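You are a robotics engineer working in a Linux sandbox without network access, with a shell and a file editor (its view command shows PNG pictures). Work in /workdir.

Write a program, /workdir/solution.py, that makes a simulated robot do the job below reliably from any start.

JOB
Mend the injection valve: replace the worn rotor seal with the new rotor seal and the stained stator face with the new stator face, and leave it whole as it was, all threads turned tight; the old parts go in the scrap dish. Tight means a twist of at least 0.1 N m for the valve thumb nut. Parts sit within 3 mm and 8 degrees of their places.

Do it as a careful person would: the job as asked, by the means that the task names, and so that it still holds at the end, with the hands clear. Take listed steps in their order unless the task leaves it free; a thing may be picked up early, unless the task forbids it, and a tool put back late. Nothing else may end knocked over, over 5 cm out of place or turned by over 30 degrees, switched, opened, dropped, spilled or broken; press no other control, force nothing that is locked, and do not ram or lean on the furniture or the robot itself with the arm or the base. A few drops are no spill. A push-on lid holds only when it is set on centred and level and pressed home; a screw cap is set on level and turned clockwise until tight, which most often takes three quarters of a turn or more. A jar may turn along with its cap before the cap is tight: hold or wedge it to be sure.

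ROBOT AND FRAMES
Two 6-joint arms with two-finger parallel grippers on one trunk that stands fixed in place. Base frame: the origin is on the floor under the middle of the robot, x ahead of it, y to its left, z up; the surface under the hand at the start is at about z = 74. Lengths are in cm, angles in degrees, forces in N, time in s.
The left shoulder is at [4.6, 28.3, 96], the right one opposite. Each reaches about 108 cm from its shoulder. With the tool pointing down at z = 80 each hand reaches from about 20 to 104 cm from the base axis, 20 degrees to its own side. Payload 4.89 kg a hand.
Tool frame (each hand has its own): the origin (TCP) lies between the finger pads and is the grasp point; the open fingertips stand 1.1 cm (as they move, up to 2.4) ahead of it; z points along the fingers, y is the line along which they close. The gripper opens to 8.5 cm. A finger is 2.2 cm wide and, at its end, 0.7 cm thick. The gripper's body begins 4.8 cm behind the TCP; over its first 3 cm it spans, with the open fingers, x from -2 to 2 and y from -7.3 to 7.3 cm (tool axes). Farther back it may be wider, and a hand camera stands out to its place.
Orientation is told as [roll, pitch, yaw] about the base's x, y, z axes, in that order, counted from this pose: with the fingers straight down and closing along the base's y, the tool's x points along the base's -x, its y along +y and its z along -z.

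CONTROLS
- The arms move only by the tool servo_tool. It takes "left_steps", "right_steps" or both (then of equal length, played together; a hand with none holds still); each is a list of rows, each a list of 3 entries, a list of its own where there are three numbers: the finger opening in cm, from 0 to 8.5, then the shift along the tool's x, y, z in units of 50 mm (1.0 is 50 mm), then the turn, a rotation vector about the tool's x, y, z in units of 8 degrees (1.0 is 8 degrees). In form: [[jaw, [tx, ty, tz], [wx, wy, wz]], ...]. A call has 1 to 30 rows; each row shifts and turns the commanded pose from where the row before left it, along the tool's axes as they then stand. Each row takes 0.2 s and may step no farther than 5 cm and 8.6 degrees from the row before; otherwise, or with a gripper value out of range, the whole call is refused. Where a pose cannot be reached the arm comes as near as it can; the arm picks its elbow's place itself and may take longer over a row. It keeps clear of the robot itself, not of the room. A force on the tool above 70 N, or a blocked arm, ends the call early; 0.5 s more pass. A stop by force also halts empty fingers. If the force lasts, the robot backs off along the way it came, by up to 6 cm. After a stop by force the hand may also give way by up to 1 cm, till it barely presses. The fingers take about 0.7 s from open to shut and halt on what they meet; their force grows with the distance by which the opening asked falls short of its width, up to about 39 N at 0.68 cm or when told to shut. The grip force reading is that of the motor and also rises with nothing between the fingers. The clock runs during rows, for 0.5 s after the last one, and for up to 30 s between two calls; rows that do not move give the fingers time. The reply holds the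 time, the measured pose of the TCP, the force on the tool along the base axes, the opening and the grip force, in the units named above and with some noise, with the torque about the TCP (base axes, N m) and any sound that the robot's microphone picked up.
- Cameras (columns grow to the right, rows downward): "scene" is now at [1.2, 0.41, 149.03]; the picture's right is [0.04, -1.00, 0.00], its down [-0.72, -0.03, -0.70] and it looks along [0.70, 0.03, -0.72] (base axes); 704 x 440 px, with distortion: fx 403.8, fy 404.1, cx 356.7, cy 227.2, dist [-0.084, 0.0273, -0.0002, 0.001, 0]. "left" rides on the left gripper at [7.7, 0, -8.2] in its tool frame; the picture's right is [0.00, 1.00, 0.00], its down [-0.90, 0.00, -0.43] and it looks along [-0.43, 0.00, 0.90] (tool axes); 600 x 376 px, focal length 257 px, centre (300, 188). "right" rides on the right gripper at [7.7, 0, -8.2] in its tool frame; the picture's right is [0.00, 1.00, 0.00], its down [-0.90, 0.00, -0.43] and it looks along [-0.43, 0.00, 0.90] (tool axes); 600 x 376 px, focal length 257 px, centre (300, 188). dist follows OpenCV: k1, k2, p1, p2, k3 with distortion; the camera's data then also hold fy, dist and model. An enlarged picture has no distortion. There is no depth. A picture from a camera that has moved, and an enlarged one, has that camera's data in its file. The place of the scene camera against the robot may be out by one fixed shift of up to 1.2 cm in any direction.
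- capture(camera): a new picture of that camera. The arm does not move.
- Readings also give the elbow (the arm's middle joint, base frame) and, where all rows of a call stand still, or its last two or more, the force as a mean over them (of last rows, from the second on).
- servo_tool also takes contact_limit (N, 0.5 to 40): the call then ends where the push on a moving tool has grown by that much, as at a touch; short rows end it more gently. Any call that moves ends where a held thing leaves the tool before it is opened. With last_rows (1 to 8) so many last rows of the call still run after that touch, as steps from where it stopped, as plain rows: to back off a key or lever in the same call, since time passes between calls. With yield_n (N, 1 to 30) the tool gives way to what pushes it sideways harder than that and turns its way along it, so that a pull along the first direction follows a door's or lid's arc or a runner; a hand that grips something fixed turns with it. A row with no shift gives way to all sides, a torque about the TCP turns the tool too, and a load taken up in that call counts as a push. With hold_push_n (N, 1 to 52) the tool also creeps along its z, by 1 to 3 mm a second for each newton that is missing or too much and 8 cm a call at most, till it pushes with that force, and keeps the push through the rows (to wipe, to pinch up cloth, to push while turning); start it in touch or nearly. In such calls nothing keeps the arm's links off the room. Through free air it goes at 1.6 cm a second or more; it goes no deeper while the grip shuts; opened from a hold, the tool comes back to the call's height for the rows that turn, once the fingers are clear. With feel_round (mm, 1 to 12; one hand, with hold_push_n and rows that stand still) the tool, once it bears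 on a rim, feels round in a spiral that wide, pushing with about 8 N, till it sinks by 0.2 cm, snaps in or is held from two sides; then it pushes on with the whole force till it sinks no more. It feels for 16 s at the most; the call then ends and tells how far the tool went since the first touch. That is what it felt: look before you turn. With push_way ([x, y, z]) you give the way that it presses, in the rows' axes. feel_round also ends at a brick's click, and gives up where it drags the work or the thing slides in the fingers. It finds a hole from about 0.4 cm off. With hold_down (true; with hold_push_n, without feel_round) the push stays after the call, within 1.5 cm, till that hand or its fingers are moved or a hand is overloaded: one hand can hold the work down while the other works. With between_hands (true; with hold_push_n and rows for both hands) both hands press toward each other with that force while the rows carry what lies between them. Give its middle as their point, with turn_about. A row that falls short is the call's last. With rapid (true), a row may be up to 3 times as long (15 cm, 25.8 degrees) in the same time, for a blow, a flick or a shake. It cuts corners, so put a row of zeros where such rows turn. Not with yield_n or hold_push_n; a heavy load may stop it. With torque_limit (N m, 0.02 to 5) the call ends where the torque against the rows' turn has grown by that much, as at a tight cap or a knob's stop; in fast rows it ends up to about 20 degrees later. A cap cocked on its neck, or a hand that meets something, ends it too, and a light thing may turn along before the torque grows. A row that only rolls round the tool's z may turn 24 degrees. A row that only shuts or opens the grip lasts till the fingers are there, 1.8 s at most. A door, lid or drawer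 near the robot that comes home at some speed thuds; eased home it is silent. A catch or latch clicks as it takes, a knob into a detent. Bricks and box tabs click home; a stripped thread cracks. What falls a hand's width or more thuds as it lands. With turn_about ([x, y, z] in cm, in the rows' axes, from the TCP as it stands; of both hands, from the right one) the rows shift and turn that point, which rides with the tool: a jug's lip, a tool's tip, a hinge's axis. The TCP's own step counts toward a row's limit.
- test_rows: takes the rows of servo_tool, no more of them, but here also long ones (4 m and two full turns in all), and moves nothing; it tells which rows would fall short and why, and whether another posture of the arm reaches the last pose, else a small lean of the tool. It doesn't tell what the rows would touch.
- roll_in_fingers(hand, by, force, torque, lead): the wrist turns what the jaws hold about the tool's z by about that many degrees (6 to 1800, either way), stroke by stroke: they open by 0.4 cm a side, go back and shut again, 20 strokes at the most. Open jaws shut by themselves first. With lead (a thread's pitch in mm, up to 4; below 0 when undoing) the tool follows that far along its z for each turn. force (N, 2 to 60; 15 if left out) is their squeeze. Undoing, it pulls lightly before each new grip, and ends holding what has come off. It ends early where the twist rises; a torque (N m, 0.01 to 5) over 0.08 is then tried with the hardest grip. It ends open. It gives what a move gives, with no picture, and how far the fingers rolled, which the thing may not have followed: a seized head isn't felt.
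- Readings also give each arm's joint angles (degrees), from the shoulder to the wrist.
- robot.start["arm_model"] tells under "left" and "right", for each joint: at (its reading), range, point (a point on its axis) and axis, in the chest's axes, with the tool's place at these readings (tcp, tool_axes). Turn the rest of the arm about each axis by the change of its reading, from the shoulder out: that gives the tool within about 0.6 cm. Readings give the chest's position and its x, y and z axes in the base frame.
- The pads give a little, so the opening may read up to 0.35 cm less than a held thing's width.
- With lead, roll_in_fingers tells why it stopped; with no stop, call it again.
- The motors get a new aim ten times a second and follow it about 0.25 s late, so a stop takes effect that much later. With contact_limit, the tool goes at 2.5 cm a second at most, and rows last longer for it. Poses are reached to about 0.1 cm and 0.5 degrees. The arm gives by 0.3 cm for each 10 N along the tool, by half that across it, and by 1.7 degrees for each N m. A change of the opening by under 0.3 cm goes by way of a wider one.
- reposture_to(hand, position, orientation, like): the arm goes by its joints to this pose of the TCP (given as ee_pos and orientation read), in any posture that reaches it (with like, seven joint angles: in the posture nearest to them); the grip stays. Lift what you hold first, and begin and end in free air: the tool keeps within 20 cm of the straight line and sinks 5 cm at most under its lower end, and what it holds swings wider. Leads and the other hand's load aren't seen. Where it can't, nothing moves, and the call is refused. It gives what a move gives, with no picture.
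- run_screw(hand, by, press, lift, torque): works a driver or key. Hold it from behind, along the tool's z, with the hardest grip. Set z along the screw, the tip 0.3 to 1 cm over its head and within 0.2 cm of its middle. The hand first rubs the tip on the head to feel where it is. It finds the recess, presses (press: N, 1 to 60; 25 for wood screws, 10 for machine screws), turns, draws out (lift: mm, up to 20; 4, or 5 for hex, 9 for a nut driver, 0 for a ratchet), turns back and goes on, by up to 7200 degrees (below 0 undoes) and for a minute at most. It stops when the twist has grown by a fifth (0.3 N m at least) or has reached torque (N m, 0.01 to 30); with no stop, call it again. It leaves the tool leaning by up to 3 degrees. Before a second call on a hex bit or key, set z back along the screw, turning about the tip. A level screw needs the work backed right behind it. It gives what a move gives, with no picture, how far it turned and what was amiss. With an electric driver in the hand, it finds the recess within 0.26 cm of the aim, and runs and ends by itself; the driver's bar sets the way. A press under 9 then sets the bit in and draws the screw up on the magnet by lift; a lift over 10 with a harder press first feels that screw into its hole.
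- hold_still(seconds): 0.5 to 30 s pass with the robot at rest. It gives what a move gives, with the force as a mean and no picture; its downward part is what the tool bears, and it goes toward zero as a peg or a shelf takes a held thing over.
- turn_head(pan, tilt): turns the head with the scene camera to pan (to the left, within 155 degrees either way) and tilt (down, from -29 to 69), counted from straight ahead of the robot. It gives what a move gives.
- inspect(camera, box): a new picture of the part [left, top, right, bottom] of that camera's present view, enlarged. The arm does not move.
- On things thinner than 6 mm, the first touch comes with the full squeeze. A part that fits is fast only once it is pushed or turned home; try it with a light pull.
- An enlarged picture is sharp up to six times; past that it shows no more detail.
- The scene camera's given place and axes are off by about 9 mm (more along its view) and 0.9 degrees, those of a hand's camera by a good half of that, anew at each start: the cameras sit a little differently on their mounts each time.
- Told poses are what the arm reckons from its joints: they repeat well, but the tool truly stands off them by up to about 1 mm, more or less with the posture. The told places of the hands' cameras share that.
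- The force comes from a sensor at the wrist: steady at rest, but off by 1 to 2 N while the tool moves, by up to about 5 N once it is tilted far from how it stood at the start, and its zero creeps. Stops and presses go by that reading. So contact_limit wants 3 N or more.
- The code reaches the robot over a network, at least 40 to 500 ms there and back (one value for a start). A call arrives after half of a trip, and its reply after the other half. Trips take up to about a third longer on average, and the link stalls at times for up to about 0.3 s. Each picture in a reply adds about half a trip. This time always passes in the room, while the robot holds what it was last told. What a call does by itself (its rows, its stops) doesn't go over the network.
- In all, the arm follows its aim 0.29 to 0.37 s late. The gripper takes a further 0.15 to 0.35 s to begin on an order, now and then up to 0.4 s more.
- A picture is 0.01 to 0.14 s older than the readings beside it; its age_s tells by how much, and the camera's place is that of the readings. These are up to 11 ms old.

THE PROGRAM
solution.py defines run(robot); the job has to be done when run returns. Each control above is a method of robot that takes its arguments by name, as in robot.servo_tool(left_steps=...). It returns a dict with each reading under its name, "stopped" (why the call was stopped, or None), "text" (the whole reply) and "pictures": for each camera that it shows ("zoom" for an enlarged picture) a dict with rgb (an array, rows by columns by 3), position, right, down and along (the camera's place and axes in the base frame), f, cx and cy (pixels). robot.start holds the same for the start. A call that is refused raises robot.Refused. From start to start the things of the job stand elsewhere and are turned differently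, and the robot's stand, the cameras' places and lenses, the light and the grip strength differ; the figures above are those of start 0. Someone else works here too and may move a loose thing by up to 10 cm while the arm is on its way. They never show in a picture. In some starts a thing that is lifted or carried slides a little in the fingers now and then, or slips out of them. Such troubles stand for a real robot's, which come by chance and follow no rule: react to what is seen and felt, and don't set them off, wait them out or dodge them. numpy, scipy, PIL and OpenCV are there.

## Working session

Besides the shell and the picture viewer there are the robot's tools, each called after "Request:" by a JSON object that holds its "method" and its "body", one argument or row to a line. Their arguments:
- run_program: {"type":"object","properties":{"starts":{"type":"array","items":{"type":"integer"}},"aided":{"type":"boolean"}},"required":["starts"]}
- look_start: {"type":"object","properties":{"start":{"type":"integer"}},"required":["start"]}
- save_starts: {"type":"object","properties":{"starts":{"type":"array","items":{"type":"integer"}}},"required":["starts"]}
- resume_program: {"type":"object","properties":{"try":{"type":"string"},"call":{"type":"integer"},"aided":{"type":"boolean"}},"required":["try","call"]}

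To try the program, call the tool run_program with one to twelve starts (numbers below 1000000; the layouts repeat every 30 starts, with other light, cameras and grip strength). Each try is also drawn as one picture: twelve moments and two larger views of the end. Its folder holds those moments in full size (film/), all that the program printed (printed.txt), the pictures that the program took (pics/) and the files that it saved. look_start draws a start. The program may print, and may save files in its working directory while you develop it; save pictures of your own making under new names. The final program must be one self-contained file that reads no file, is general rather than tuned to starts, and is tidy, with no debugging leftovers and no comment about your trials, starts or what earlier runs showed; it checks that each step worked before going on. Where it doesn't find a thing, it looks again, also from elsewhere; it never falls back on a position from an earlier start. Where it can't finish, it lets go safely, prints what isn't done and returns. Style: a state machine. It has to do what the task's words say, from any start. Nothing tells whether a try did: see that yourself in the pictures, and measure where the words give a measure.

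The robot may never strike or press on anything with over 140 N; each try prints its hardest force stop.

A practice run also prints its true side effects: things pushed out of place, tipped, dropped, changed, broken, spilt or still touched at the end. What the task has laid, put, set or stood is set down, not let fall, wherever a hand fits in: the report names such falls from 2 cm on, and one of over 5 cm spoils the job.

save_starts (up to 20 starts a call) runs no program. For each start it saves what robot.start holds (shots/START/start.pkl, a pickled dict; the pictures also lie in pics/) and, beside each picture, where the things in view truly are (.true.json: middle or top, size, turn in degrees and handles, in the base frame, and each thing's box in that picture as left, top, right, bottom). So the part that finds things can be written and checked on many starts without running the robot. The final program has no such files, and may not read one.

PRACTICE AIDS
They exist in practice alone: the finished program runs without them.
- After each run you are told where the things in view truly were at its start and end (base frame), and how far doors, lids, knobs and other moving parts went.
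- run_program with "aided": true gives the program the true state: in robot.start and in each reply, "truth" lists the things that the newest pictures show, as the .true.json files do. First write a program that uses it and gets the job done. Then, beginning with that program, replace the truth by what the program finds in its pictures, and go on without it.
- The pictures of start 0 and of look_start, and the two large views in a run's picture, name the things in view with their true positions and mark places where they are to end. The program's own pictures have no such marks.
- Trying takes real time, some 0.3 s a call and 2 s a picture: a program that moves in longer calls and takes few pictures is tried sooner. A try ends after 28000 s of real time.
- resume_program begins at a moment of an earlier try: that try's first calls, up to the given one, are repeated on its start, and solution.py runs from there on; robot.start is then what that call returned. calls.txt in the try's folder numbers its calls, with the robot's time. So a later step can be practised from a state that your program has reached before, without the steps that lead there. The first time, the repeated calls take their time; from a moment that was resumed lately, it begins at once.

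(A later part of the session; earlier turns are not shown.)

```bash
cd /workdir; cat src/b_shapes.py src/b_zdebug.py src/d_arm.py src/e_room.py
```

```text
# ---------------------------------------------------------------- the parts

@dataclass
class Shape:
    """A round part. Its frame is the middle of its top, z up, x through the stud holes."""
    radius: float
    height: float
    finger_gap: float      # from its foot up to the fingertips that hold it
    colour: tuple          # of its top: log R/G, log B/G, log brightness over the tray's
    spread: tuple          # how far each of these may be out
    circles: list          # x, y, z, radius, kind of edge, weight; the top's rim comes first
    marks: tuple = ()      # angles of the marks that tell how it is turned
    mark_circle: float = 0.0
    mark_size: float = 0.0
    mark_span: float = 0.0
    mark_shade: float = 1.0    # 1 for dark marks, -1 for light ones
    thin_marks: bool = False
    period: float = 360.0
    bore: float = 0.0              # radius of the hollow in its underside
    collar_radius: float = 0.0     # of a narrower foot
    collar_height: float = 0.0
    knurled: bool = False
    least: tuple = (0.5, -1.0, 0.3)    # to count as seen: share of circles, darkness of marks, likeness of colour

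    @property
    def top_radius(self):
        return self.circles[0][3]

    @property
    def on_studs(self):
        """Whether both studs pass through it."""
        return self.radius > STUD_OFFSET

    @property
    def waist(self):
        """How far under the top the middle of the full-width body is."""
        return (self.height - self.collar_height) / 2

    def waist_height(self, rise):
        """Height of the waist over the part's lowest point; `rise` is the z of its axis."""
        slant = np.sqrt(np.maximum(1 - np.square(rise), 0))
        return np.maximum(self.radius * slant + self.waist * np.abs(rise),
                          self.collar_radius * slant + (self.height - self.waist) * rise)

    def waist_of(self, pose):
        return pose.place([0, 0, -self.waist])

    def lying(self, waist, axis):
        """The pose with the waist at this point and the top toward `axis`."""
        swing = Rotation.from_euler("yz", [np.degrees(np.arccos(np.clip(axis[2], -1, 1))), bearing(axis)], True)
        return Pose(waist + self.waist * axis, swing.as_matrix())


EDGE, BEVEL, DARK_SPOT, DARK_ARCS = range(4)


def rim(radius, weight=1.0, kind=EDGE):
    return [(0, 0, 0, radius, kind, weight)]


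def dark_circles(angles, distance, radius, weight=1.0):
    return [(*(distance * heading(a)), radius, DARK_SPOT, weight) for a in angles]


STUD_OFFSET = 2.1
PORTS = (60, 90, 120, 240, 270, 300)
PIN_HOLES = dark_circles(range(0, 360, 60), 0.8, 0.06)
HOLES = dict(marks=(0, 180), mark_circle=STUD_OFFSET, mark_size=0.25, mark_span=14, period=180, bore=1.45)
GROOVES = dict(marks=(0, 120, 240), mark_circle=0.8, mark_size=0.2, mark_span=60, thin_marks=True,
               period=120, bore=0.43)

STATOR = Shape(2.9, 1.9, 0.35, (-0.03, 0.03, 0.55), (0.12, 0.12, 0.7),
               rim(2.87, 0.5) + dark_circles(PORTS, 2.0, 0.36), PORTS, 2.0, 0.3, 18, period=180,
               least=(0.65, 0.22, 0.0))
NEW_FACE = Shape(2.9, 2.0, 0.35, (-0.01, -0.02, 0.8), (0.08, 0.08, 0.5),
                 rim(2.89) + PIN_HOLES + dark_circles((0, 180), STUD_OFFSET, 0.32, 0.3),
                 least=(0.58, 0.12, 0.25), **HOLES)
OLD_FACE = Shape(2.9, 2.0, 0.35, (0.27, -0.32, 0.05), (0.25, 0.3, 0.75),
                 rim(2.89) + rim(1.18) + PIN_HOLES, least=(0.58, 0.12, 0.55), **HOLES)
NEW_SEAL = Shape(1.4, 1.3, 0.25, (0.14, -0.24, 0.5), (0.12, 0.16, 0.7),
                 rim(1.35, 0.5, BEVEL) + rim(0.8, 1.5, DARK_ARCS), least=(0.4, 0.12, 0.3), **GROOVES)
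OLD_SEAL = Shape(1.4, 1.3, 0.25, (0.0, 0.02, -0.7), (0.12, 0.12, 0.8), rim(1.37),
                 mark_shade=-1, least=(0.45, -1.0, 0.15), **GROOVES)
NUT = Shape(1.0, 1.9, 0.45, (0.22, -0.8, 0.2), (0.25, 0.45, 1.2), rim(0.92, 1.0, BEVEL),
            bore=0.33, collar_radius=0.65, collar_height=0.5, knurled=True)
NUT_PITCH = 0.1
NUT_THREAD = 0.6       # how far over its seat a nut rests before it is turned

# Heights over the stator's top in the assembled valve.
STUD_TIP = 1.4
BODY_TOP = -3.9
PEG_TIP = -3.1
COLLAR_TOP = -7.0
PLATE_TOP = -9.3
TRAY_FLOOR = -10.9

TABLE_HEIGHT = 74.0
TRAY_THICKNESS = 0.6
TRAY_SIZE = (70.0, 32.0)
LEAFLET_GAP = 1.9      # from the back of the tray to the foot of the leaflet
PLATE_SIZE = (15.0, 11.0)
DISH_SIZE = (15.0, 11.0)
DISH_FLOOR = 0.4
DISH_RIM = 2.4


@dataclass
class Part:
    name: str
    shape: Shape
    seat: Pose             # its place in the valve's frame
    where: str             # "valve", "hand", "loose", "lost" or "dish"
    pose: Pose = None      # where it was last known to be
    spin: float = 0.0      # how it was turned when it was last let go
    grip: Pose = None      # its pose in the tool's frame while it is held
    bad_yaws: list = field(default_factory=list)    # at which a try to take it came to nothing
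    rechecked: bool = False

    def leave(self, where, pose):
        self.where, self.pose, self.spin = where, pose, pose.spin

    def untried(self, yaw):
        return all(abs(wrap(yaw - bad, 180)) > 20 for bad in self.bad_yaws)


_LOG = []  #DBG
_TRUTH = {}  #DBG
def log(*a):  #DBG
    with open("log.txt", "a") as f: f.write(" ".join(str(x) for x in a) + "\n")  #DBG
def trace(arm, rows, limits):  #DBG
    r, s = arm.reading, arm.side  #DBG
    extra = [l[:150] for l in r["text"].split("\n") if not l.startswith(("left_", "right_", "chest", "head", "time", "left joints", "right joints"))]  #DBG
    log("    .%s t%.0f n%d %s" % (s[0], r["time"], len(rows), "".join(k[0] + str(v) for k, v in limits.items())), r[s + "_ee_pos"], r[s + "_orientation"], "e", np.round(arm.tool.p - arm.aim.p, 2), "F", r[s + "_contact_force"], "Mz", r[s + "_moment"][2], "w", r[s + "_grip_width"], *extra)  #DBG
def pictured(r):  #DBG
    for t in r.get("truth", []):  #DBG
        if "centre" in t and ("seal" in t["name"] or "stator" in t["name"] or "nut" in t["name"]):  #DBG
            line = "%s %s %s %s" % (t["name"], t["centre"], t["yaw"], t["tilt"])  #DBG
            if line not in _LOG: _LOG.append(line); log("      TRUE", line)  #DBG
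    return r  #DBG
# ---------------------------------------------------------------- the arms

class Setback(Exception):
    """A step did not work. `remedy` is the state to go on with, if not the usual one."""

    def __init__(self, text, remedy=None):
        super().__init__(text)
        self.remedy = remedy


class Dropped(Setback):
    """The held part has left the fingers."""


class Hopeless(Exception):
    """The job cannot be finished."""


FINGERS_DOWN = np.diag([-1.0, 1.0, -1.0])
STILL = [0.0, 0.0, 0.0]
WRIST_RANGE = 160.0
OPEN = 8.5


def tool_down(point, yaw):
    return Pose(np.array(point, float), turn(UP, yaw) @ FINGERS_DOWN)


def tool_around(point, held, yaw, lean=0.0):
    """The tool pose that has `held` (tool axes) at the point. A positive lean lifts the camera's side."""
    turned = tool_down(point, yaw).R @ turn([0, 1, 0], lean)
    return Pose(point - turned @ held, turned)


def yaw_of(tool):
    return bearing(tool.R[:, 1]) - 90


def straightened(tool):
    return tool_down(tool.p, yaw_of(tool))


def raised(pose, height):
    return Pose(pose.p + height * UP, pose.R)


def fingertip(opening):
    """How far the fingertips stand ahead of the TCP; they swing on links as they close."""
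    return 5.715 * np.sqrt(1 - (opening / 11.43 - 0.092) ** 2) - 3.24


def between(a, b, share):
    lean = Rotation.from_matrix(a.R.T @ b.R).as_rotvec()
    return Pose(a.p + share * (b.p - a.p), a.R @ Rotation.from_rotvec(share * lean).as_matrix())


def angle_between(a, b):
    return float(np.degrees(Rotation.from_matrix(a.R.T @ b.R).magnitude()))


class Arm:
    """One arm with its gripper and hand camera."""

    def __init__(self, robot, side):
        self.robot, self.side, self.reading = robot, side, robot.start
        self.aim = self.tool            # the commanded pose, from which rows count
        self.jaw = OPEN
        self.load = None                # the part in the fingers
        self.load_width = 0.0
        self.fix = np.zeros(6)          # correction of the camera's mount
        self.valve = None               # the valve's pose as this arm reckons it
        self.lens = robot.start["pictures"][side]
        self.mount = self.tool.inverse() @ self.camera_of(self.lens)
        self.parked = False
        self.read_model(robot.start)

    def read_model(self, start):
        model = start["arm_model"][self.side]
        chest = Pose(np.array(start["chest position"]), np.array(start["chest axes"]).T)
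        points, tcp = chest.place(model["point"]), chest.place(model["tcp"])
        across = chest.R @ model["axis"][1]
        upper, fore, hand = (v - (v @ across) * across for v in
                             (points[3] - points[1], points[4] - points[3], tcp - points[4]))
        self.base = points[0]
        self.length = np.linalg.norm(upper) + np.linalg.norm(fore) - 0.4
        self.hand_ahead, self.hand_drop = np.hypot(*hand[:2]), -hand[2]
        self.offset = (tcp - self.base) @ heading(bearing(hand) + 90)

    def plane(self, point):
        """Direction of the arm's upright plane when the tool points down at this place."""
        return bearing(point - self.base) - np.degrees(np.arcsin(self.offset / apart(point, self.base)))

    def ceiling(self, point, turned=FINGERS_DOWN):
        """Greatest height that the TCP reaches here, with the tool so turned."""
        wrist = point - self.hand_drop * turned[:, 2]
        ahead = heading(self.plane(wrist))
        wrist = wrist - self.hand_ahead * unit(np.cross(turned[:, 2], np.cross(UP, ahead)))
        out = (wrist - self.base) @ ahead
        return self.base[2] - (wrist - point)[2] + np.sqrt(self.length ** 2 - out ** 2) if out < self.length else 0.0

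    def headroom(self, tool):
        """Greatest height at which the tool can go from its lean to straight down."""
        straight = straightened(tool)
        if angle_between(tool, straight) < 3:
            return self.ceiling(tool.p)
        return min(self.ceiling(tool.p, between(tool, straight, share).R) for share in np.linspace(0, 1, 5)) - 1

    def wrist(self, tool):
        return wrap(yaw_of(tool) - self.plane(tool.p))

    def reaches(self, tool):
        return tool.p[2] <= self.headroom(tool) and abs(self.wrist(tool)) <= WRIST_RANGE

    def within_reach(self, point):
        """The point, drawn toward the shoulder as far as needed."""
        point = np.array(point, float)
        while point[2] > self.ceiling(point):
            point -= 0.5 * heading(bearing(point - self.base))
        return point

    # readings

    def read(self, name):
        return np.array(self.reading[f"{self.side}_{name}"], float)

    @property
    def tool(self):
        turned = Rotation.from_euler("xyz", self.read("orientation"), degrees=True).as_matrix()
        return Pose(self.read("ee_pos"), turned @ FINGERS_DOWN)

    @property
    def opening(self):
        return float(self.read("grip_width"))

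    @property
    def force(self):
        return self.read("contact_force")

    # moving

    def play(self, rows, **limits):
        """Run rows; True if they were stopped early."""
        self.parked = False
        for first in range(0, len(rows), 30):
            self.reading = self.robot.servo_tool(**{f"{self.side}_steps": rows[first:first + 30]}, **limits)
            trace(self, rows[first:first + 30], limits)  #DBG
            stopped = self.reading["stopped"]
            if stopped or "out of reach" in self.reading["text"]:
                self.aim = self.tool
                stopped = stopped or "out of reach"
            if self.load and self.opening < self.load_width - 0.9:
                self.aim = self.tool
                raise Dropped(f"the {self.load.name} slipped out")
            if stopped:
                return True
        return False

    def can_pass(self, goals):
        """Whether the arm can go through these poses from where it is; nothing moves."""
        aim = self.aim
        rows = [row for goal in goals for row in self.rows_to(goal, 40.0, 30.0)]
        self.aim = aim
        reply = self.robot.test_rows(**{f"{self.side}_steps": rows})
        log("  test_rows", len(rows), reply["text"][:120])  #DBG
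        return "every row is in reach" in reply["text"]

    def rows_to(self, goal, step, turn_step=8.3):
        start = self.aim
        swing = self.wrist(goal) + self.plane(goal.p) - self.wrist(start) - self.plane(start.p)
        unswung = Pose(goal.p, turn(UP, -swing) @ goal.R)
        count = int(max(np.linalg.norm(goal.p - start.p) / step,
                        (abs(swing) + angle_between(start, unswung)) / turn_step)) + 1
        rows = []
        for k in range(1, count + 1):
            pose = between(start, unswung, k / count)
            pose.R = turn(UP, swing * k / count) @ pose.R
            change = self.aim.inverse() @ pose
            rows.append([self.jaw, list(change.p / 5),
                         list(Rotation.from_matrix(change.R).as_rotvec(degrees=True) / 8)])
            self.aim = pose
        return rows

    def roll_rows(self, degrees, step=23.5):
        """Rows that roll the tool about its z; seen from above, positive is clockwise."""
        count = int(abs(degrees) / step) + 1
        self.aim = Pose(self.aim.p, self.aim.R @ turn(UP, degrees))
        return [[self.jaw, STILL, [0.0, 0.0, degrees / count / 8]]] * count

    def jaw_rows(self, opening, count=1):
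        self.jaw = float(np.clip(opening, 0, OPEN))
        return [[self.jaw, STILL, STILL]] * count

    def move(self, goal, step=3.0):
        """A straight move through free air."""
        if self.play(self.rows_to(goal, step)):
            raise Setback(f"the {self.side} arm was stopped: {self.reading['stopped'] or 'out of reach'}")
        far = np.linalg.norm(self.tool.p - self.aim.p) > 0.4 or angle_between(self.tool, self.aim) > 1.5
        self.aim = between(self.aim, self.tool, 0.7 if far else 0.25)

    def feel(self, goal, limit, step=0.5):
        """A straight move that ends at a touch; True if it touched."""
        return self.play(self.rows_to(goal, step), contact_limit=limit)

    def draw_up(self, height, limit, step):
        """Lift the load straight up to a height; if it sticks or is far too heavy, let go of it."""
        if all(self.feel(Pose(at_height(self.aim.p, height), self.aim.R), limit, step) for _ in range(4)):
            name = self.load.name
            self.let_go()
            raise Setback(f"the {name} does not come up")

    def settle(self, goal, tolerance=0.04):
        """Come to the pose as exactly as the arm can."""
        self.move(goal, 1.5)
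        for _ in range(5):
            if apart(self.tool.p, goal.p) < tolerance and angle_between(self.tool, goal) < 0.5:
                break
            self.aim = between(self.aim, self.tool, 0.4)
            self.move(goal)

    def rise_to(self, height, step=3.0):
        """Straight up to a height, or as far as the arm reaches; a leaning tool is set straight there."""
        for _ in range(2):
            way = min(height, self.headroom(self.aim)) - self.aim.p[2]
            if way > 0.3:
                self.move(raised(self.aim, way), step)
            if self.aim.tilt > 175:
                break
            self.move(straightened(self.aim))

    def keep_height(self, pose, height):
        """If a pose is low because it is at the edge of the reach, go to the nearest place that is high enough."""
        if pose.p[2] < height - 1:
            self.move(Pose(self.within_reach(at_height(pose.p, height)), pose.R))

    def travel(self, goal, height, opening=None):
        """Up to a safe height, across, and down to the goal."""
        self.rise_to(height)
        if opening is not None:
            self.jaw = float(min(opening, OPEN))
        over = tool_down(at_height(goal.p, max(goal.p[2], min(height, self.ceiling(goal.p)))), yaw_of(goal))
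        self.keep_height(self.aim, height)
        swing = self.wrist(over) - self.wrist(self.aim)
        spare = abs(swing) - 8 * apart(self.aim.p, over.p) / 3
        if spare > 20 and not self.load:
            self.play(self.roll_rows(-np.sign(swing) * spare))
        self.keep_height(over, height)
        self.move(over)
        if goal.tilt < 175:
            over = Pose(at_height(over.p, min(over.p[2], self.headroom(goal))), over.R)
            self.move(over)
            self.move(Pose(over.p, goal.R))
        if over.p[2] - goal.p[2] > 0.05:
            self.move(goal)

    def twist(self, torque, pitch):
        """Turn what is between the open fingers clockwise; True if it came to resist with this torque."""
        self.reading = self.robot.roll_in_fingers(hand=self.side, by=135, force=40, torque=torque, lead=10 * pitch)
        self.aim, self.jaw = self.tool, self.opening
        log("  twist", torque, [l for l in self.reading["text"].split("\n") if not l.startswith(("left", "right", "chest", "head"))])  #DBG
        return "rose to the torque" in self.reading["text"]

    def set_jaw(self, opening):
        self.play(self.jaw_rows(opening))

    def let_go(self, slack=1.0):
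        opening = self.opening + slack
        self.load = None
        self.set_jaw(opening)

    # looking

    @staticmethod
    def camera_of(picture):
        return Pose(np.array(picture["position"], float),
                    np.array([picture[k] for k in ("right", "down", "along")], float).T)

    def placed(self, picture):
        """A view whose camera is placed by the arm's own reading, so that looks and moves agree."""
        position = self.tool.p + self.camera_of(picture).R @ self.mount.R.T @ self.mount.p
        return View(dict(picture, position=position), self.fix)

    def rest(self):
        self.reading = self.robot.hold_still(seconds=0.5)

    def capture(self):
        return self.placed(pictured(self.robot.capture(camera=self.side))["pictures"][self.side])

    def zoom(self, point, half):
        """An enlarged view of the surroundings of a point."""
        self.rest()
        axes = dict(zip(("right", "down", "along"), (self.tool @ self.mount).R.T))
        return self.placed(enlarged(self.robot, self.side, self.placed(dict(self.lens, **axes)), point, half))


def enlarged(robot, camera, whole, point, half):
    """An enlarged picture of the part of a camera's whole view that shows a disc round the point."""
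    pixels = whole.project(point + half * heading(np.arange(0, 360, 30.0)))
    size = np.array(whole.image.shape[1::-1], float)
    low, high = pixels.min(0), pixels.max(0)
    extent = size * np.clip(((high - low) / size).max(), 0.2, 1.0)
    corner = np.clip((low + high - extent) / 2, 0, size - extent)
    box = [int(v) for v in (*corner, *(corner + extent))]
    return pictured(robot.inspect(camera=camera, box=box))["pictures"]["zoom"]


# ---------------------------------------------------------------- room to move

ROOMY = 1.2


@dataclass
class Block:
    """An upright obstacle: a rectangle with rounded corners (a disc if it has no size) and its top."""
    pose: Pose
    top: float
    half: tuple = (0.0, 0.0)
    rounding: float = 0.0

    def level_distance(self, points):
        outside = np.abs(((points - self.pose.p) @ self.pose.R)[..., :2]) - self.half
        return (np.linalg.norm(np.maximum(outside, 0), axis=-1) + np.minimum(outside.max(-1), 0)
                - self.rounding)

    def distance(self, points):
        """Distance to it; room overhead counts three times, since heights are well known."""
        return np.maximum(self.level_distance(points), 3 * (points[..., 2] - self.top))


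class Ramp(Block):
    """An obstacle whose sides rise from `top` and lean back by 30 degrees."""

    def distance(self, points):
        return 0.87 * self.level_distance(points) + 0.5 * (points[..., 2] - self.top)


def walls(pose, size, thickness, top):
    x, y = (np.array(size) - thickness) / 2
    return ([Block(pose @ upright([s * x, 0, 0]), top, (thickness / 2, y)) for s in (-1, 1)]
            + [Block(pose @ upright([0, s * y, 0]), top, (x, thickness / 2)) for s in (-1, 1)])


def hand_points(opening):
    """Points on the underside of the hand, in the tool's frame."""
    tip, inner = fingertip(opening), opening / 2
    boxes = [(-1.1, 1.1, inner, inner + 0.75, tip),                 # pads
             (-1.1, 1.1, inner, inner + 1.3, tip - 0.5),            # fingers
             (-1.9, 1.9, inner, inner + 3.1, tip - 3.4),            # links
             (-1.5, 1.5, inner, inner / 2 + 5.0, tip - 4.2),
             (-1.5, 1.5, inner, 7.0, -5.0),
             (-2.0, 2.0, 0.0, 4.2, -4.6),                           # palm
             (-3.8, 3.8, 0.0, 3.8, -8.2),                           # body
             (-5.6, -3.5, 0.0, 1.8, -7.5),                          # plug
             (3.8, 9.6, 0.0, 1.5, -6.6)]                            # camera
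    return np.array([(x, side * y, z) for x0, x1, y0, y1, z in boxes for side in (-1, 1)
                     for x in np.linspace(x0, x1, int((x1 - x0) / 0.5) + 2)
                     for y in np.linspace(y0, y1, int(abs(y1 - y0) / 0.5) + 2)])


WRIST_POINTS = np.array([radius * heading(angle) - behind * UP for angle in range(0, 360, 30)
                         for behind, radius in ((11, 4.5), (14, 4.5), (17, 4.5), (20, 4.5), (23, 6), (26, 7), (30, 7))])


def clearance(tool, hand, blocks):
    """The least room round the hand's points and the wrist at this pose, counted up to ROOMY."""
    points = tool.place(np.vstack([hand, WRIST_POINTS]))
    extent = np.linalg.norm((points - tool.p)[:, :2], axis=1).max() + ROOMY
    return min([ROOMY] + [float(block.distance(points).min()) for block in blocks
                          if block.level_distance(tool.p) < extent])
```

```bash
cd /workdir; sed -n 1,500p src/f_job.py
```

```text
# ---------------------------------------------------------------- ways to hold a part

GRASP_SLACK = 1.6       # how much wider than a part the fingers come down over it
FINGER_HALF = 1.1
LEANS = (-35.0, 55.0)   # how far the hand can lean either way with its fingertips at the bench
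ALL_YAWS = np.arange(0, 360, 7.5)


def grasp_height(shape):
    """Height of the TCP over the top of an upright part that it holds."""
    return shape.finger_gap + fingertip(2 * shape.radius) - shape.height


def held_plainly(part):
    """Whether the part sits upright, centred and at the usual depth in the fingers."""
    x, _, z = part.grip.p
    return part.grip.tilt > 174 and abs(x) < 0.45 and abs(z - grasp_height(part.shape)) < 0.35


def held_round(part):
    """Whether the fingers close across the part's diameter."""
    return abs(part.grip.R[1, 2]) < 0.15


def resting_lean(part):
    """The lean at which the held part can rest on the bench, and its quarter turns from upright then."""
    if not held_round(part):
        return 0.0, 1
    x, _, z = part.grip.R[:, 2]
    tilt, middle = np.degrees(np.arctan2(x, -z)), np.mean(LEANS)
    lean = wrap(tilt - middle, 90) + middle
    return lean, int(round((tilt - lean) / 90) + 1) % 4 - 1


def resting_tool(part, foot, yaw):
    """The tool pose that has the held part resting on the point `foot`."""
    tool = tool_around(foot, part.shape.waist_of(part.grip), yaw, resting_lean(part)[0])
    return raised(tool, part.shape.waist_height((tool @ part.grip).R[2, 2]))


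def quarter_turn(shape, foot, yaw, quarters):
    """Tool poses before and after the turn that brings a part on `foot` a quarter nearer to upright.

    The pads reach as far down the part as their corners allow in both poses.
    """
    sense, margin = int(np.sign(quarters)), 0.2
    leans = LEANS[::sense]
    waists = [foot + shape.waist_height(np.cos(k * np.pi / 2)) * UP for k in (quarters, quarters - sense)]
    lean, waist = leans[quarters % 2], waists[quarters % 2]        # where it stands on an end
    low = -np.sign(lean)
    aside = max(0.3, 2 * FINGER_HALF * np.cos(np.radians(lean)) - shape.radius + margin)
    corner = foot + margin * UP - low * aside * heading(yaw)
    tool = tool_around(corner, [low * FINGER_HALF, 0, fingertip(2 * shape.radius)], yaw, lean)
    held = tool.inverse().place(waist)
    return [tool_around(point, held, yaw, angle) for point, angle in zip(waists, leans)]


def awkward_grasps(part):
    """(cost, tool pose, width) for ways to take a part that lies anyhow, or close to something."""
    shape, axis, waist = part.shape, part.pose.R[:, 2], part.shape.waist_of(part.pose)
    deep = min(0.75, shape.waist_height(axis[2]) - 0.3)
    for yaw in bearing(axis) + ALL_YAWS[::2]:
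        endwise = abs(axis @ heading(yaw + 90))
        width = 2 * shape.radius * np.sqrt(max(1 - endwise ** 2, 0)) + shape.height * endwise
        cost = 0.0 if endwise < 0.1 else 0.4 if endwise > 0.98 else 0.9
        point = waist + (shape.waist - shape.height / 2) * endwise * axis
        for lean, shift, depth in product((0, 18, -18, 35), (0, 0.6, -0.6), (deep, 0.1)):
            yield (cost + 0.008 * abs(lean) + 0.4 * abs(shift) + 0.6 * (deep - depth),
                   tool_around(point, [shift, 0, fingertip(width) - depth], yaw, lean), width)


# ---------------------------------------------------------------- the job

TORQUES = (0.25, 0.2, 0.16)     # N m to which a nut is turned; the lower ones if the fingers slip
STROKE = 300.0
SPIRAL = [radius * heading(angle) for radius, angles in
          ((0, [0]), (0.2, range(0, 360, 90)), (0.33, range(45, 360, 90))) for angle in angles]
HEAD_TURNS = ((0, 0), (15, 3), (-15, 3), (0, 10), (0, -10), (30, 0), (-30, 0))
LOOKOUTS = ((12, -4), (-12, -4), (25, 8), (-25, 8), (0, 14))     # places over the tray to search from
TRIES = 12              # setbacks allowed on one step
REPEATS = 4             # of which so many may be alike


class Mender:
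    """The state machine. Each state is a method that returns the next state."""

    def __init__(self, robot):
        self.robot = robot
        self.arms = [Arm(robot, side) for side in ("left", "right")]
        self.arm, self.part, self.goal = None, None, "loose"
        self.valve = self.tray = self.dish = self.scene = self.scene_fix = None
        self.floor = TABLE_HEIGHT + TRAY_THICKNESS
        self.head_turns = iter(HEAD_TURNS)
        self.troubles = []      # met on the present step
        self.rounds = 0         # how often it has been begun

        face_seat = upright([0, 0, -STATOR.height])
        seal_seat = upright([0, 0, BODY_TOP + NEW_SEAL.height])
        self.nuts = [Part(f"{which} thumb nut", NUT, upright([side * STUD_OFFSET, 0, NUT.height]), "valve")
                     for which, side in (("first", 1), ("second", -1))]
        self.stator = Part("stator", STATOR, upright([0, 0, 0]), "valve")
        self.old_face = Part("stained stator face", OLD_FACE, face_seat, "valve")
        self.old_seal = Part("worn rotor seal", OLD_SEAL, seal_seat, "valve")
        self.new_seal = Part("new rotor seal", NEW_SEAL, seal_seat, "loose")
        self.new_face = Part("new stator face", NEW_FACE, face_seat, "loose")
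        self.scrap = [self.old_face, self.old_seal]
        self.parts = [*self.nuts, self.stator, *self.scrap, self.new_seal, self.new_face]
        self.steps = ([(part, "loose") for part in (*self.nuts, self.stator)]
                      + [(part, "dish") for part in self.scrap]
                      + [(part, "valve") for part in (self.new_seal, self.new_face, self.stator, *self.nuts)])

    def run(self):
        state = self.survey
        while state:
            log("STATE", state.__name__, self.part and self.part.name, self.arm and self.arm.side)  #DBG
            try:
                state = state()
            except Hopeless as trouble:
                state = self.give_up(trouble)
            except Exception as trouble:        # a setback, a refused call or a picture that makes no sense
                if not isinstance(trouble, Setback): import traceback; log("UNEXPECTED", traceback.format_exc())  #DBG
                state = self.after_setback(trouble)

    # ------------------------------------------------------------ what is where

    @property
    def cruise(self):
        """TCP height at which the hand and its load clear the valve."""
        return self.floor - TRAY_FLOOR + NUT.height + 3.6

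    @staticmethod
    def seat_of(part, arm):
        return arm.valve @ part.seat

    def in_dish(self, point):
        return Block(self.dish, 0, np.divide(DISH_SIZE, 2)).level_distance(point) < 0

    def top_disc(self):
        return max((part for part in self.parts if part.where == "valve" and part.shape.on_studs),
                   key=lambda part: part.seat.p[2], default=None)

    def ground(self, part, point):
        """Height of what the part rests on if it lies here."""
        for other in self.lying_about(part):
            if other.level_distance(point) < 0:
                return other.top
        if apart(point, self.valve.p) < STATOR.radius:
            disc = self.top_disc()
            return self.valve.p[2] + (disc.seat.p[2] if disc else BODY_TOP)
        if Block(self.valve, 0, np.divide(PLATE_SIZE, 2)).level_distance(point) < 0:
            return self.valve.p[2] + PLATE_TOP
        if self.in_dish(point):
            return self.floor + DISH_FLOOR
        if Block(self.tray, 0, np.divide(TRAY_SIZE, 2)).level_distance(point) < 0:
            return self.floor
        return self.floor - TRAY_THICKNESS

    def lying_about(self, but):
        """Blocks for the other parts that are off the valve and whose places are known."""
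        blocks = []
        for part in self.parts:
            if part is not but and part.where in ("loose", "dish") and part.pose:
                waist = part.shape.waist_of(part.pose)
                top = waist[2] + part.shape.waist_height(-part.pose.R[2, 2])
                blocks.append(Block(upright(waist), top, rounding=part.shape.radius))
        return blocks

    def valve_blocks(self):
        z = self.valve.p[2]
        return ([Block(self.valve, z + BODY_TOP, rounding=3.0),
                 Block(self.valve, z + COLLAR_TOP, rounding=4.0),
                 Block(self.valve, z + PLATE_TOP, np.divide(PLATE_SIZE, 2))]
                + [Block(self.valve @ part.seat, z + part.seat.p[2], rounding=part.shape.radius)
                   for part in self.parts if part.where == "valve"])

    def blocks(self, but=None):
        """Everything that the hand must keep clear of."""
        blocks = self.valve_blocks()
        blocks += [Block(self.valve @ nut.seat, self.valve.p[2] + STUD_TIP, rounding=0.25) for nut in self.nuts]
        blocks += walls(self.dish, DISH_SIZE, 0.8, self.floor + DISH_RIM)
        blocks += walls(self.tray, TRAY_SIZE, 0.6, self.floor + 0.4)
        leaflet = self.tray @ upright([0, -(TRAY_SIZE[1] / 2 + LEAFLET_GAP + 30), 0])
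        blocks.append(Ramp(leaflet, self.floor - TRAY_THICKNESS, (60, 30)))
        return blocks + self.lying_about(but)

    def vacant(self, part, waists):
        """Whether the part could have its waist at these points, with all else where it is known to be."""
        shape, free = part.shape, self.on_bench(waists)
        for block in self.valve_blocks() + self.lying_about(part):
            twin = abs(block.rounding - shape.radius) < 0.2     # its rim could be taken for the part's foot
            free &= ((block.level_distance(waists) > shape.waist - 0.25)
                     | (waists[..., 2] > block.top + shape.waist + (1.4 if twin else -0.25)))
        return free

    def on_bench(self, points, margin=12.0):
        """Whether points lie on or near the tray, and in front of the leaflet."""
        local = (points - self.tray.p) @ self.tray.R
        return ((np.abs(local[..., 0]) < TRAY_SIZE[0] / 2 + margin)
                & (local[..., 1] < TRAY_SIZE[1] / 2 + margin)
                & (local[..., 1] > -TRAY_SIZE[1] / 2 - min(margin, LEAFLET_GAP)))

    def behind_valve(self, eye, points):
        """Whether the valve's column stands between a camera and these points."""
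        rays = points - eye
        top = max((self.valve.p[2] + NUT.height + 0.3 - eye[2]) / rays[..., 2].mean(), 0)
        along = ((self.valve.p - eye)[:2] * rays[..., :2]).sum(-1) / (rays[..., :2] ** 2).sum(-1)
        nearest = eye + np.clip(along, top, 1)[..., None] * rays
        return np.linalg.norm((nearest - self.valve.p)[..., :2], axis=-1) < 3.5

    # ------------------------------------------------------------ shared moves and looks

    def park(self, arm):
        if not arm.parked:
            arm.travel(tool_down([42, np.copysign(45, arm.base[1]), 103], 0), self.cruise, OPEN)
            arm.parked = True

    def use(self, arm):
        """Make this the working arm, with the other one out of the way."""
        for other in self.arms:
            if other is not arm:
                self.park(other)
        self.arm = arm
        return arm

    def hover(self, arm, point, height, wrist=0.0):
        """Bring the hand over a point to look at it, or as near as it reaches and has room."""
        blocks, hand = self.blocks(), hand_points(OPEN)
        for rise in range(0, 20, 2):
            place = arm.within_reach(at_height(point, height + rise))
            tool = tool_down(place, arm.plane(place) + wrist)
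            if clearance(tool, hand, blocks) >= ROOMY:
                break
        arm.travel(tool, self.cruise, None if arm.load else OPEN)

    def serves(self, arm, place, part):
        """Whether the arm can work at the valve, at the dish or at a point of the bench."""
        if not isinstance(place, str):
            return arm.ceiling(place) >= self.floor + 7
        if place == "valve":
            return arm.ceiling(self.seat_of(part, arm).p) >= self.cruise
        return place == "loose" or arm.ceiling(self.dish_spot(part)) >= self.floor + 9

    def choose_arm(self, part, source):
        """An arm that reaches the part, and its goal too if there is one that does; else None."""
        def merit(arm):
            roomy = isinstance(source, str) or arm.ceiling(source) >= self.cruise
            return self.serves(arm, self.goal, part), roomy, arm.ceiling(self.valve.p) + 4 * (arm is self.arm)

        return max((arm for arm in self.arms if self.serves(arm, source, part)), key=merit, default=None)

    def best_tool(self, arm, tools, opening, part, liked):
        """Of some tool poses, the one with the most room round the hand; returns room and pose."""
        blocks, hand = self.blocks(part), hand_points(opening)
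        rated = [(clearance(tool, hand, blocks), tool) for tool in tools if arm.reaches(tool)]
        return max(rated, key=lambda item: item[0] - 0.002 * abs(arm.wrist(item[1]) - liked), default=(-9.0, None))

    def scene_view(self, point, half):
        return View(enlarged(self.robot, "scene", View(self.scene, self.scene_fix), point, half), self.scene_fix)

    def tray_views(self):
        return [self.scene_view(self.tray.place([side * 17, 0, 0]), 23) for side in (1, -1)]

    @staticmethod
    def look_for(arm, shape, guess, half, freedoms=SLIDE):
        """The pose of an upright part near a guess, from a new picture of the hand's camera, or None."""
        return upright_part(arm.zoom(guess.p, shape.radius + half + 0.3), shape, guess, half, freedoms)

    def seated(self, arm, part):
        """The part's pose if the camera shows it in its place on the valve, else None."""
        seat, shape = self.seat_of(part, arm), part.shape
        pose = self.look_for(arm, shape, seat, 0.8, LOOSE if shape.on_studs else SLIDE)
        if not pose or abs(pose.p[2] - seat.p[2]) > 0.2 or pose.tilt > 3:
            return None
        if not shape.on_studs and part.where != "valve" and apart(pose.p, seat.p) > 0.28:
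            return None
        if part is self.new_seal and abs(wrap(pose.spin - seat.spin, shape.period)) > 7:
            return None
        self.follow_valve(arm, part, pose)
        return pose

    def follow_valve(self, arm, part, pose):
        """Correct the valve's pose by that of a part on it, for the valve can slide on the tray."""
        seat = self.seat_of(part, arm)
        shift = at_height(pose.p - seat.p, 0)
        spin = wrap(pose.spin - seat.spin, 180) if part.shape.on_studs else 0.0
        for holder in (self, *self.arms):
            holder.valve = upright(holder.valve.p + shift, holder.valve.spin + spin)

    @staticmethod
    def grasp(arm, part, pose, width=None):
        """Shut the fingers on the part and make sure that it is between them."""
        shape = part.shape
        width = width or 2 * shape.radius
        arm.set_jaw(0)
        found = arm.opening
        part.grip = arm.tool.inverse() @ pose
        part.grip.p[1] -= shape.waist_of(part.grip)[1]
        least = 2 * shape.radius if held_round(part) else min(shape.height, 2 * shape.radius)   # it may turn
        if not least - 0.38 < found < width + 0.22:
            arm.set_jaw(max(width, found) + 1.0)
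            raise Setback(f"the fingers shut to {found:.1f} cm on the {part.name}")
        arm.load, arm.load_width = part, min(found, least)

    # ------------------------------------------------------------ states: finding the job

    def survey(self):
        """Find tray, valve and dish with the scene camera."""
        for arm in self.arms:
            self.park(arm)
        pan, tilt = self.robot.start["head pan, tilt"]
        for pan_by, tilt_by in self.head_turns:
            if pan_by or tilt_by:
                self.robot.turn_head(pan=pan + pan_by, tilt=tilt + tilt_by)
            self.scene = pictured(self.robot.capture(camera="scene"))["pictures"]["scene"]
            self.scene_fix = np.zeros(6)
            if self.find_bench():
                return self.calibrate_hands
        raise Hopeless("the valve, its tray and the scrap dish were not all found")

    def find_bench(self):
        whole = View(self.scene)
        outlines = [outline(whole, patch, self.floor) for patch in patches(is_blue(whole.image), 3000)]
        trays = [pose for pose, size in outlines if np.abs(size - TRAY_SIZE).max() < 7]
        if not trays:
            return False
        self.tray, z = trays[0], self.floor - TRAY_FLOOR
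        view = self.scene_view(self.tray.p, 36)
        nuts = nut_pair(view, z + 1.2, lambda point: self.on_bench(point, -5.0))
        dishes = self.dishes_in(view, 3.5)
        log("  bench", self.tray.p, self.tray.spin, nuts and nuts.p, [d.p for d in dishes])  #DBG
        if not nuts or not dishes:
            return False
        self.valve, self.dish = upright(at_height(nuts.p, z), nuts.spin), dishes[0]
        return True

    def dishes_in(self, view, slack):
        """Red patches of the dish's size; in a slanting view its wall makes it wider by up to `slack`."""
        found = [outline(view, patch, self.floor + DISH_RIM - 0.3) for patch in patches(is_red(view.image), 1000)]
        return [pose for pose, size in found if np.all((size - DISH_SIZE > -1.3) & (size - DISH_SIZE < slack))]

    def calibrate_hands(self):
        """Find each hand camera's true mount, and with it the valve's exact pose."""
        for arm in sorted(self.arms, key=lambda arm: arm.ceiling(self.valve.p)):
            if arm.valve is None:
                self.calibrate_hand(self.use(arm))
            self.adopt(arm.valve)
        return self.take_stock

    def calibrate_hand(self, arm):
        valve, sights = self.valve, []
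        for ahead, aside, rise, wrist in ((-2, 0, 10, 0), (-1, 4, 6.5, 0), (-1, -4, 6.5, 0), (0, 0, 5.5, -90),
                                          (0, 0, 7.5, -155), (0, 0, 5.5, 100)):
            point = valve.p + turn(UP, arm.plane(valve.p)) @ [ahead, aside, rise]
            self.hover(arm, point, point[2], wrist)
            sights += self.sight_stator(arm, valve, 2.0 if sights else 5.5)
            if sights:
                valve = upright(at_height(sights[0][1].p, valve.p[2]))
        sights = max(([sight for sight in sights if abs(wrap(sight[1].spin - spin, 180)) < 6]
                      for spin in range(0, 180, 2)), key=len)
        if len(sights) < 4:
            raise Setback(f"the {arm.side} camera did not see the stator well")
        fix, valve, miss = calibrate(sights, STATOR, valve.p[2])
        if miss > 0.03:
            raise Setback(f"the views of the {arm.side} camera do not agree")
        if arm.ceiling(valve.p) > self.cruise - 0.5:
            nut = min((valve.place(nut.seat.p) for nut in self.nuts), key=lambda p: apart(p, arm.base))
            valve = upright(at_height(valve.p, self.feel_top(arm, nut) - NUT.height), valve.spin)
            arm.set_jaw(OPEN)
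            for yaw in (valve.spin - 90, valve.spin + 90):      # as close as a held part is seen
                tool = tool_down(valve.p + 1.5 * UP, yaw)
                if arm.reaches(tool):
                    arm.travel(tool, valve.p[2] + 4)
                    sights += [sight for sight in self.sight_stator(arm, valve, 2.0)
                               if abs(wrap(sight[1].spin - valve.spin, 180)) < 6]
            fix, valve, _ = calibrate(sights, STATOR, valve.p[2])
        arm.fix, arm.valve = fix, upright(valve.p, valve.spin % 180)
        log("  fix", np.round(fix[:3], 2), np.round(np.degrees(fix[3:]), 2), np.round(valve.p, 2), valve.spin, miss)  #DBG

    @staticmethod
    def sight_stator(arm, guess, half):
        """One sight of the stator for the calibration, in a list that is empty if it was not seen."""
        view = arm.zoom(guess.p, STATOR.radius + half)
        pose, share, marks = spot(view, STATOR, guess, half, np.arange(-2.4, 2.5, 0.6), LOOSE)[0]
        log("  calib", np.round(pose.p, 2), "%.1f %.1f %.2f %.2f" % (pose.spin, pose.tilt, share, marks))  #DBG
        if share < 0.65 or marks < 0.12 or pose.tilt > 6:
            return []
        return [(view, pose, *find_edges(view, STATOR, pose, 0.05)[:2])]

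    def feel_top(self, arm, top):
        """The height of a nut's top, from a touch of the shut fingers near where it is expected."""
        touch = tool_down(top + fingertip(0) * UP, yaw_of(arm.aim))
        arm.travel(raised(touch, 1.2), self.cruise, 0)
        if not arm.feel(raised(touch, -1.2), 3, 0.1):
            raise Setback("no thumb nut was felt")
        z = arm.tool.p[2] - fingertip(0)
        arm.move(raised(arm.aim, 1.2))
        return z

    def adopt(self, valve):
        """Take over the valve's exact pose, and shift what the scene camera showed along with it."""
        shift = valve.p - self.valve.p
        self.scene_fix[:3] += Arm.camera_of(self.scene).R.T @ shift
        self.tray, self.dish = (Pose(pose.p + shift, pose.R) for pose in (self.tray, self.dish))
        self.valve, self.floor = valve, valve.p[2] + TRAY_FLOOR

    def take_stock(self):
        """Note where the new parts lie, so that nothing is set down on them."""
        views = self.tray_views()
        for part in (self.new_face, self.new_seal):
            for score, point in self.leads_in(views, part)[:1]:
                if score > 1.2:
                    part.pose = upright(point)
        return self.next_step

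    def find_valve(self):
        """Look for the valve all round its last place, from several sides."""
        arm, disc = self.arm, self.top_disc()
        for wrist in (0, -90, 90) if disc else ():
            self.hover(arm, self.valve.p, self.cruise + 6, wrist)
            pose = self.look_for(arm, disc.shape, self.seat_of(disc, arm), 11.0)
            if pose:
                self.follow_valve(arm, disc, pose)
                break
        return self.next_step

    # ------------------------------------------------------------ states: deciding

    def next_step(self):
        while self.steps and self.steps[0][0].where == self.steps[0][1]:
            self.steps.pop(0)
            self.troubles, self.rounds = [], 0
        if not self.steps:
            return self.check_dish
        self.part, self.goal = self.steps[0]
        self.rounds += 1
        if self.rounds > 2 * TRIES:
            raise Hopeless(f"there is no getting on with the {self.part.name}")
        if self.part.where == "hand":
            return self.deliver
        if self.part.where != "valve":
            return self.approach
        arm = self.choose_arm(self.part, "valve")
        if arm is None:
            raise Hopeless("the valve is out of reach")
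        self.use(arm)
        return self.unscrew if self.part.shape is NUT else self.lift_off

    def deliver(self):
        flat = held_round(self.part) and resting_lean(self.part)[1] % 2 == 0
        if not (flat if self.goal == "dish" else held_plainly(self.part)):
            return self.stand_up
        if self.goal == "loose" or not self.serves(self.arm, self.goal, self.part):
            return self.lay_aside
        return self.discard if self.goal == "dish" else self.fit

    def after_setback(self, trouble):
        log("SETBACK", trouble)  #DBG
        print("Setback:", trouble)
        self.troubles.append(str(trouble))
        for arm in self.arms:
            arm.rest()
            arm.aim, part = arm.tool, arm.load
            if part and (isinstance(trouble, Dropped) or part.where != "hand"):
                part.leave("lost", arm.tool @ part.grip)
                arm.load = None
                arm.set_jaw(2 * part.shape.radius + 0.8)
        if len(self.troubles) > TRIES or self.troubles.count(str(trouble)) > REPEATS:
            return self.give_up(trouble)
        if any(arm.valve is None for arm in self.arms):
            return self.survey
        if isinstance(trouble, Dropped):
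            return self.search
        return getattr(trouble, "remedy", None) or self.next_step

    # ------------------------------------------------------------ states: taking apart

    def over_nut(self, arm, nut, wrist, rise):
        point = self.seat_of(nut, arm).p + (grasp_height(NUT) + rise) * UP
        return tool_down(point, arm.plane(point) + wrist)

    def unscrew(self):
        """Turn the nut anticlockwise stroke by stroke until a light pull lifts it."""
        arm, nut = self.arm, self.part
        arm.travel(self.over_nut(arm, nut, -STROKE / 2, 2.8), self.cruise, 2 * NUT.radius + 1.0)
        if not self.seated(arm, self.stator) and not self.look_for(arm, NUT, self.seat_of(nut, arm), 0.5):
            raise Setback(f"the {nut.name} is not seen on its stud", self.find_valve)
        rise = 0.0
        arm.settle(self.over_nut(arm, nut, -STROKE / 2, 2.0))
        if arm.feel(self.over_nut(arm, nut, -STROKE / 2, rise), 8):
            raise Setback(f"the fingers met something at the {nut.name}")
        for _ in range(16):
            self.grasp(arm, nut, raised(self.seat_of(nut, arm), rise))
            arm.play(arm.roll_rows(-STROKE))
            rise = min(rise + NUT_PITCH * STROKE / 360, NUT_THREAD)
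            before = arm.tool.p[2]
            arm.play(arm.rows_to(raised(arm.aim, 0.55), 0.3) + arm.jaw_rows(0, 2))
            if arm.tool.p[2] - before > 0.33:
                break
            arm.load = None
            arm.play(arm.rows_to(self.over_nut(arm, nut, STROKE / 2, rise), 0.6))
```

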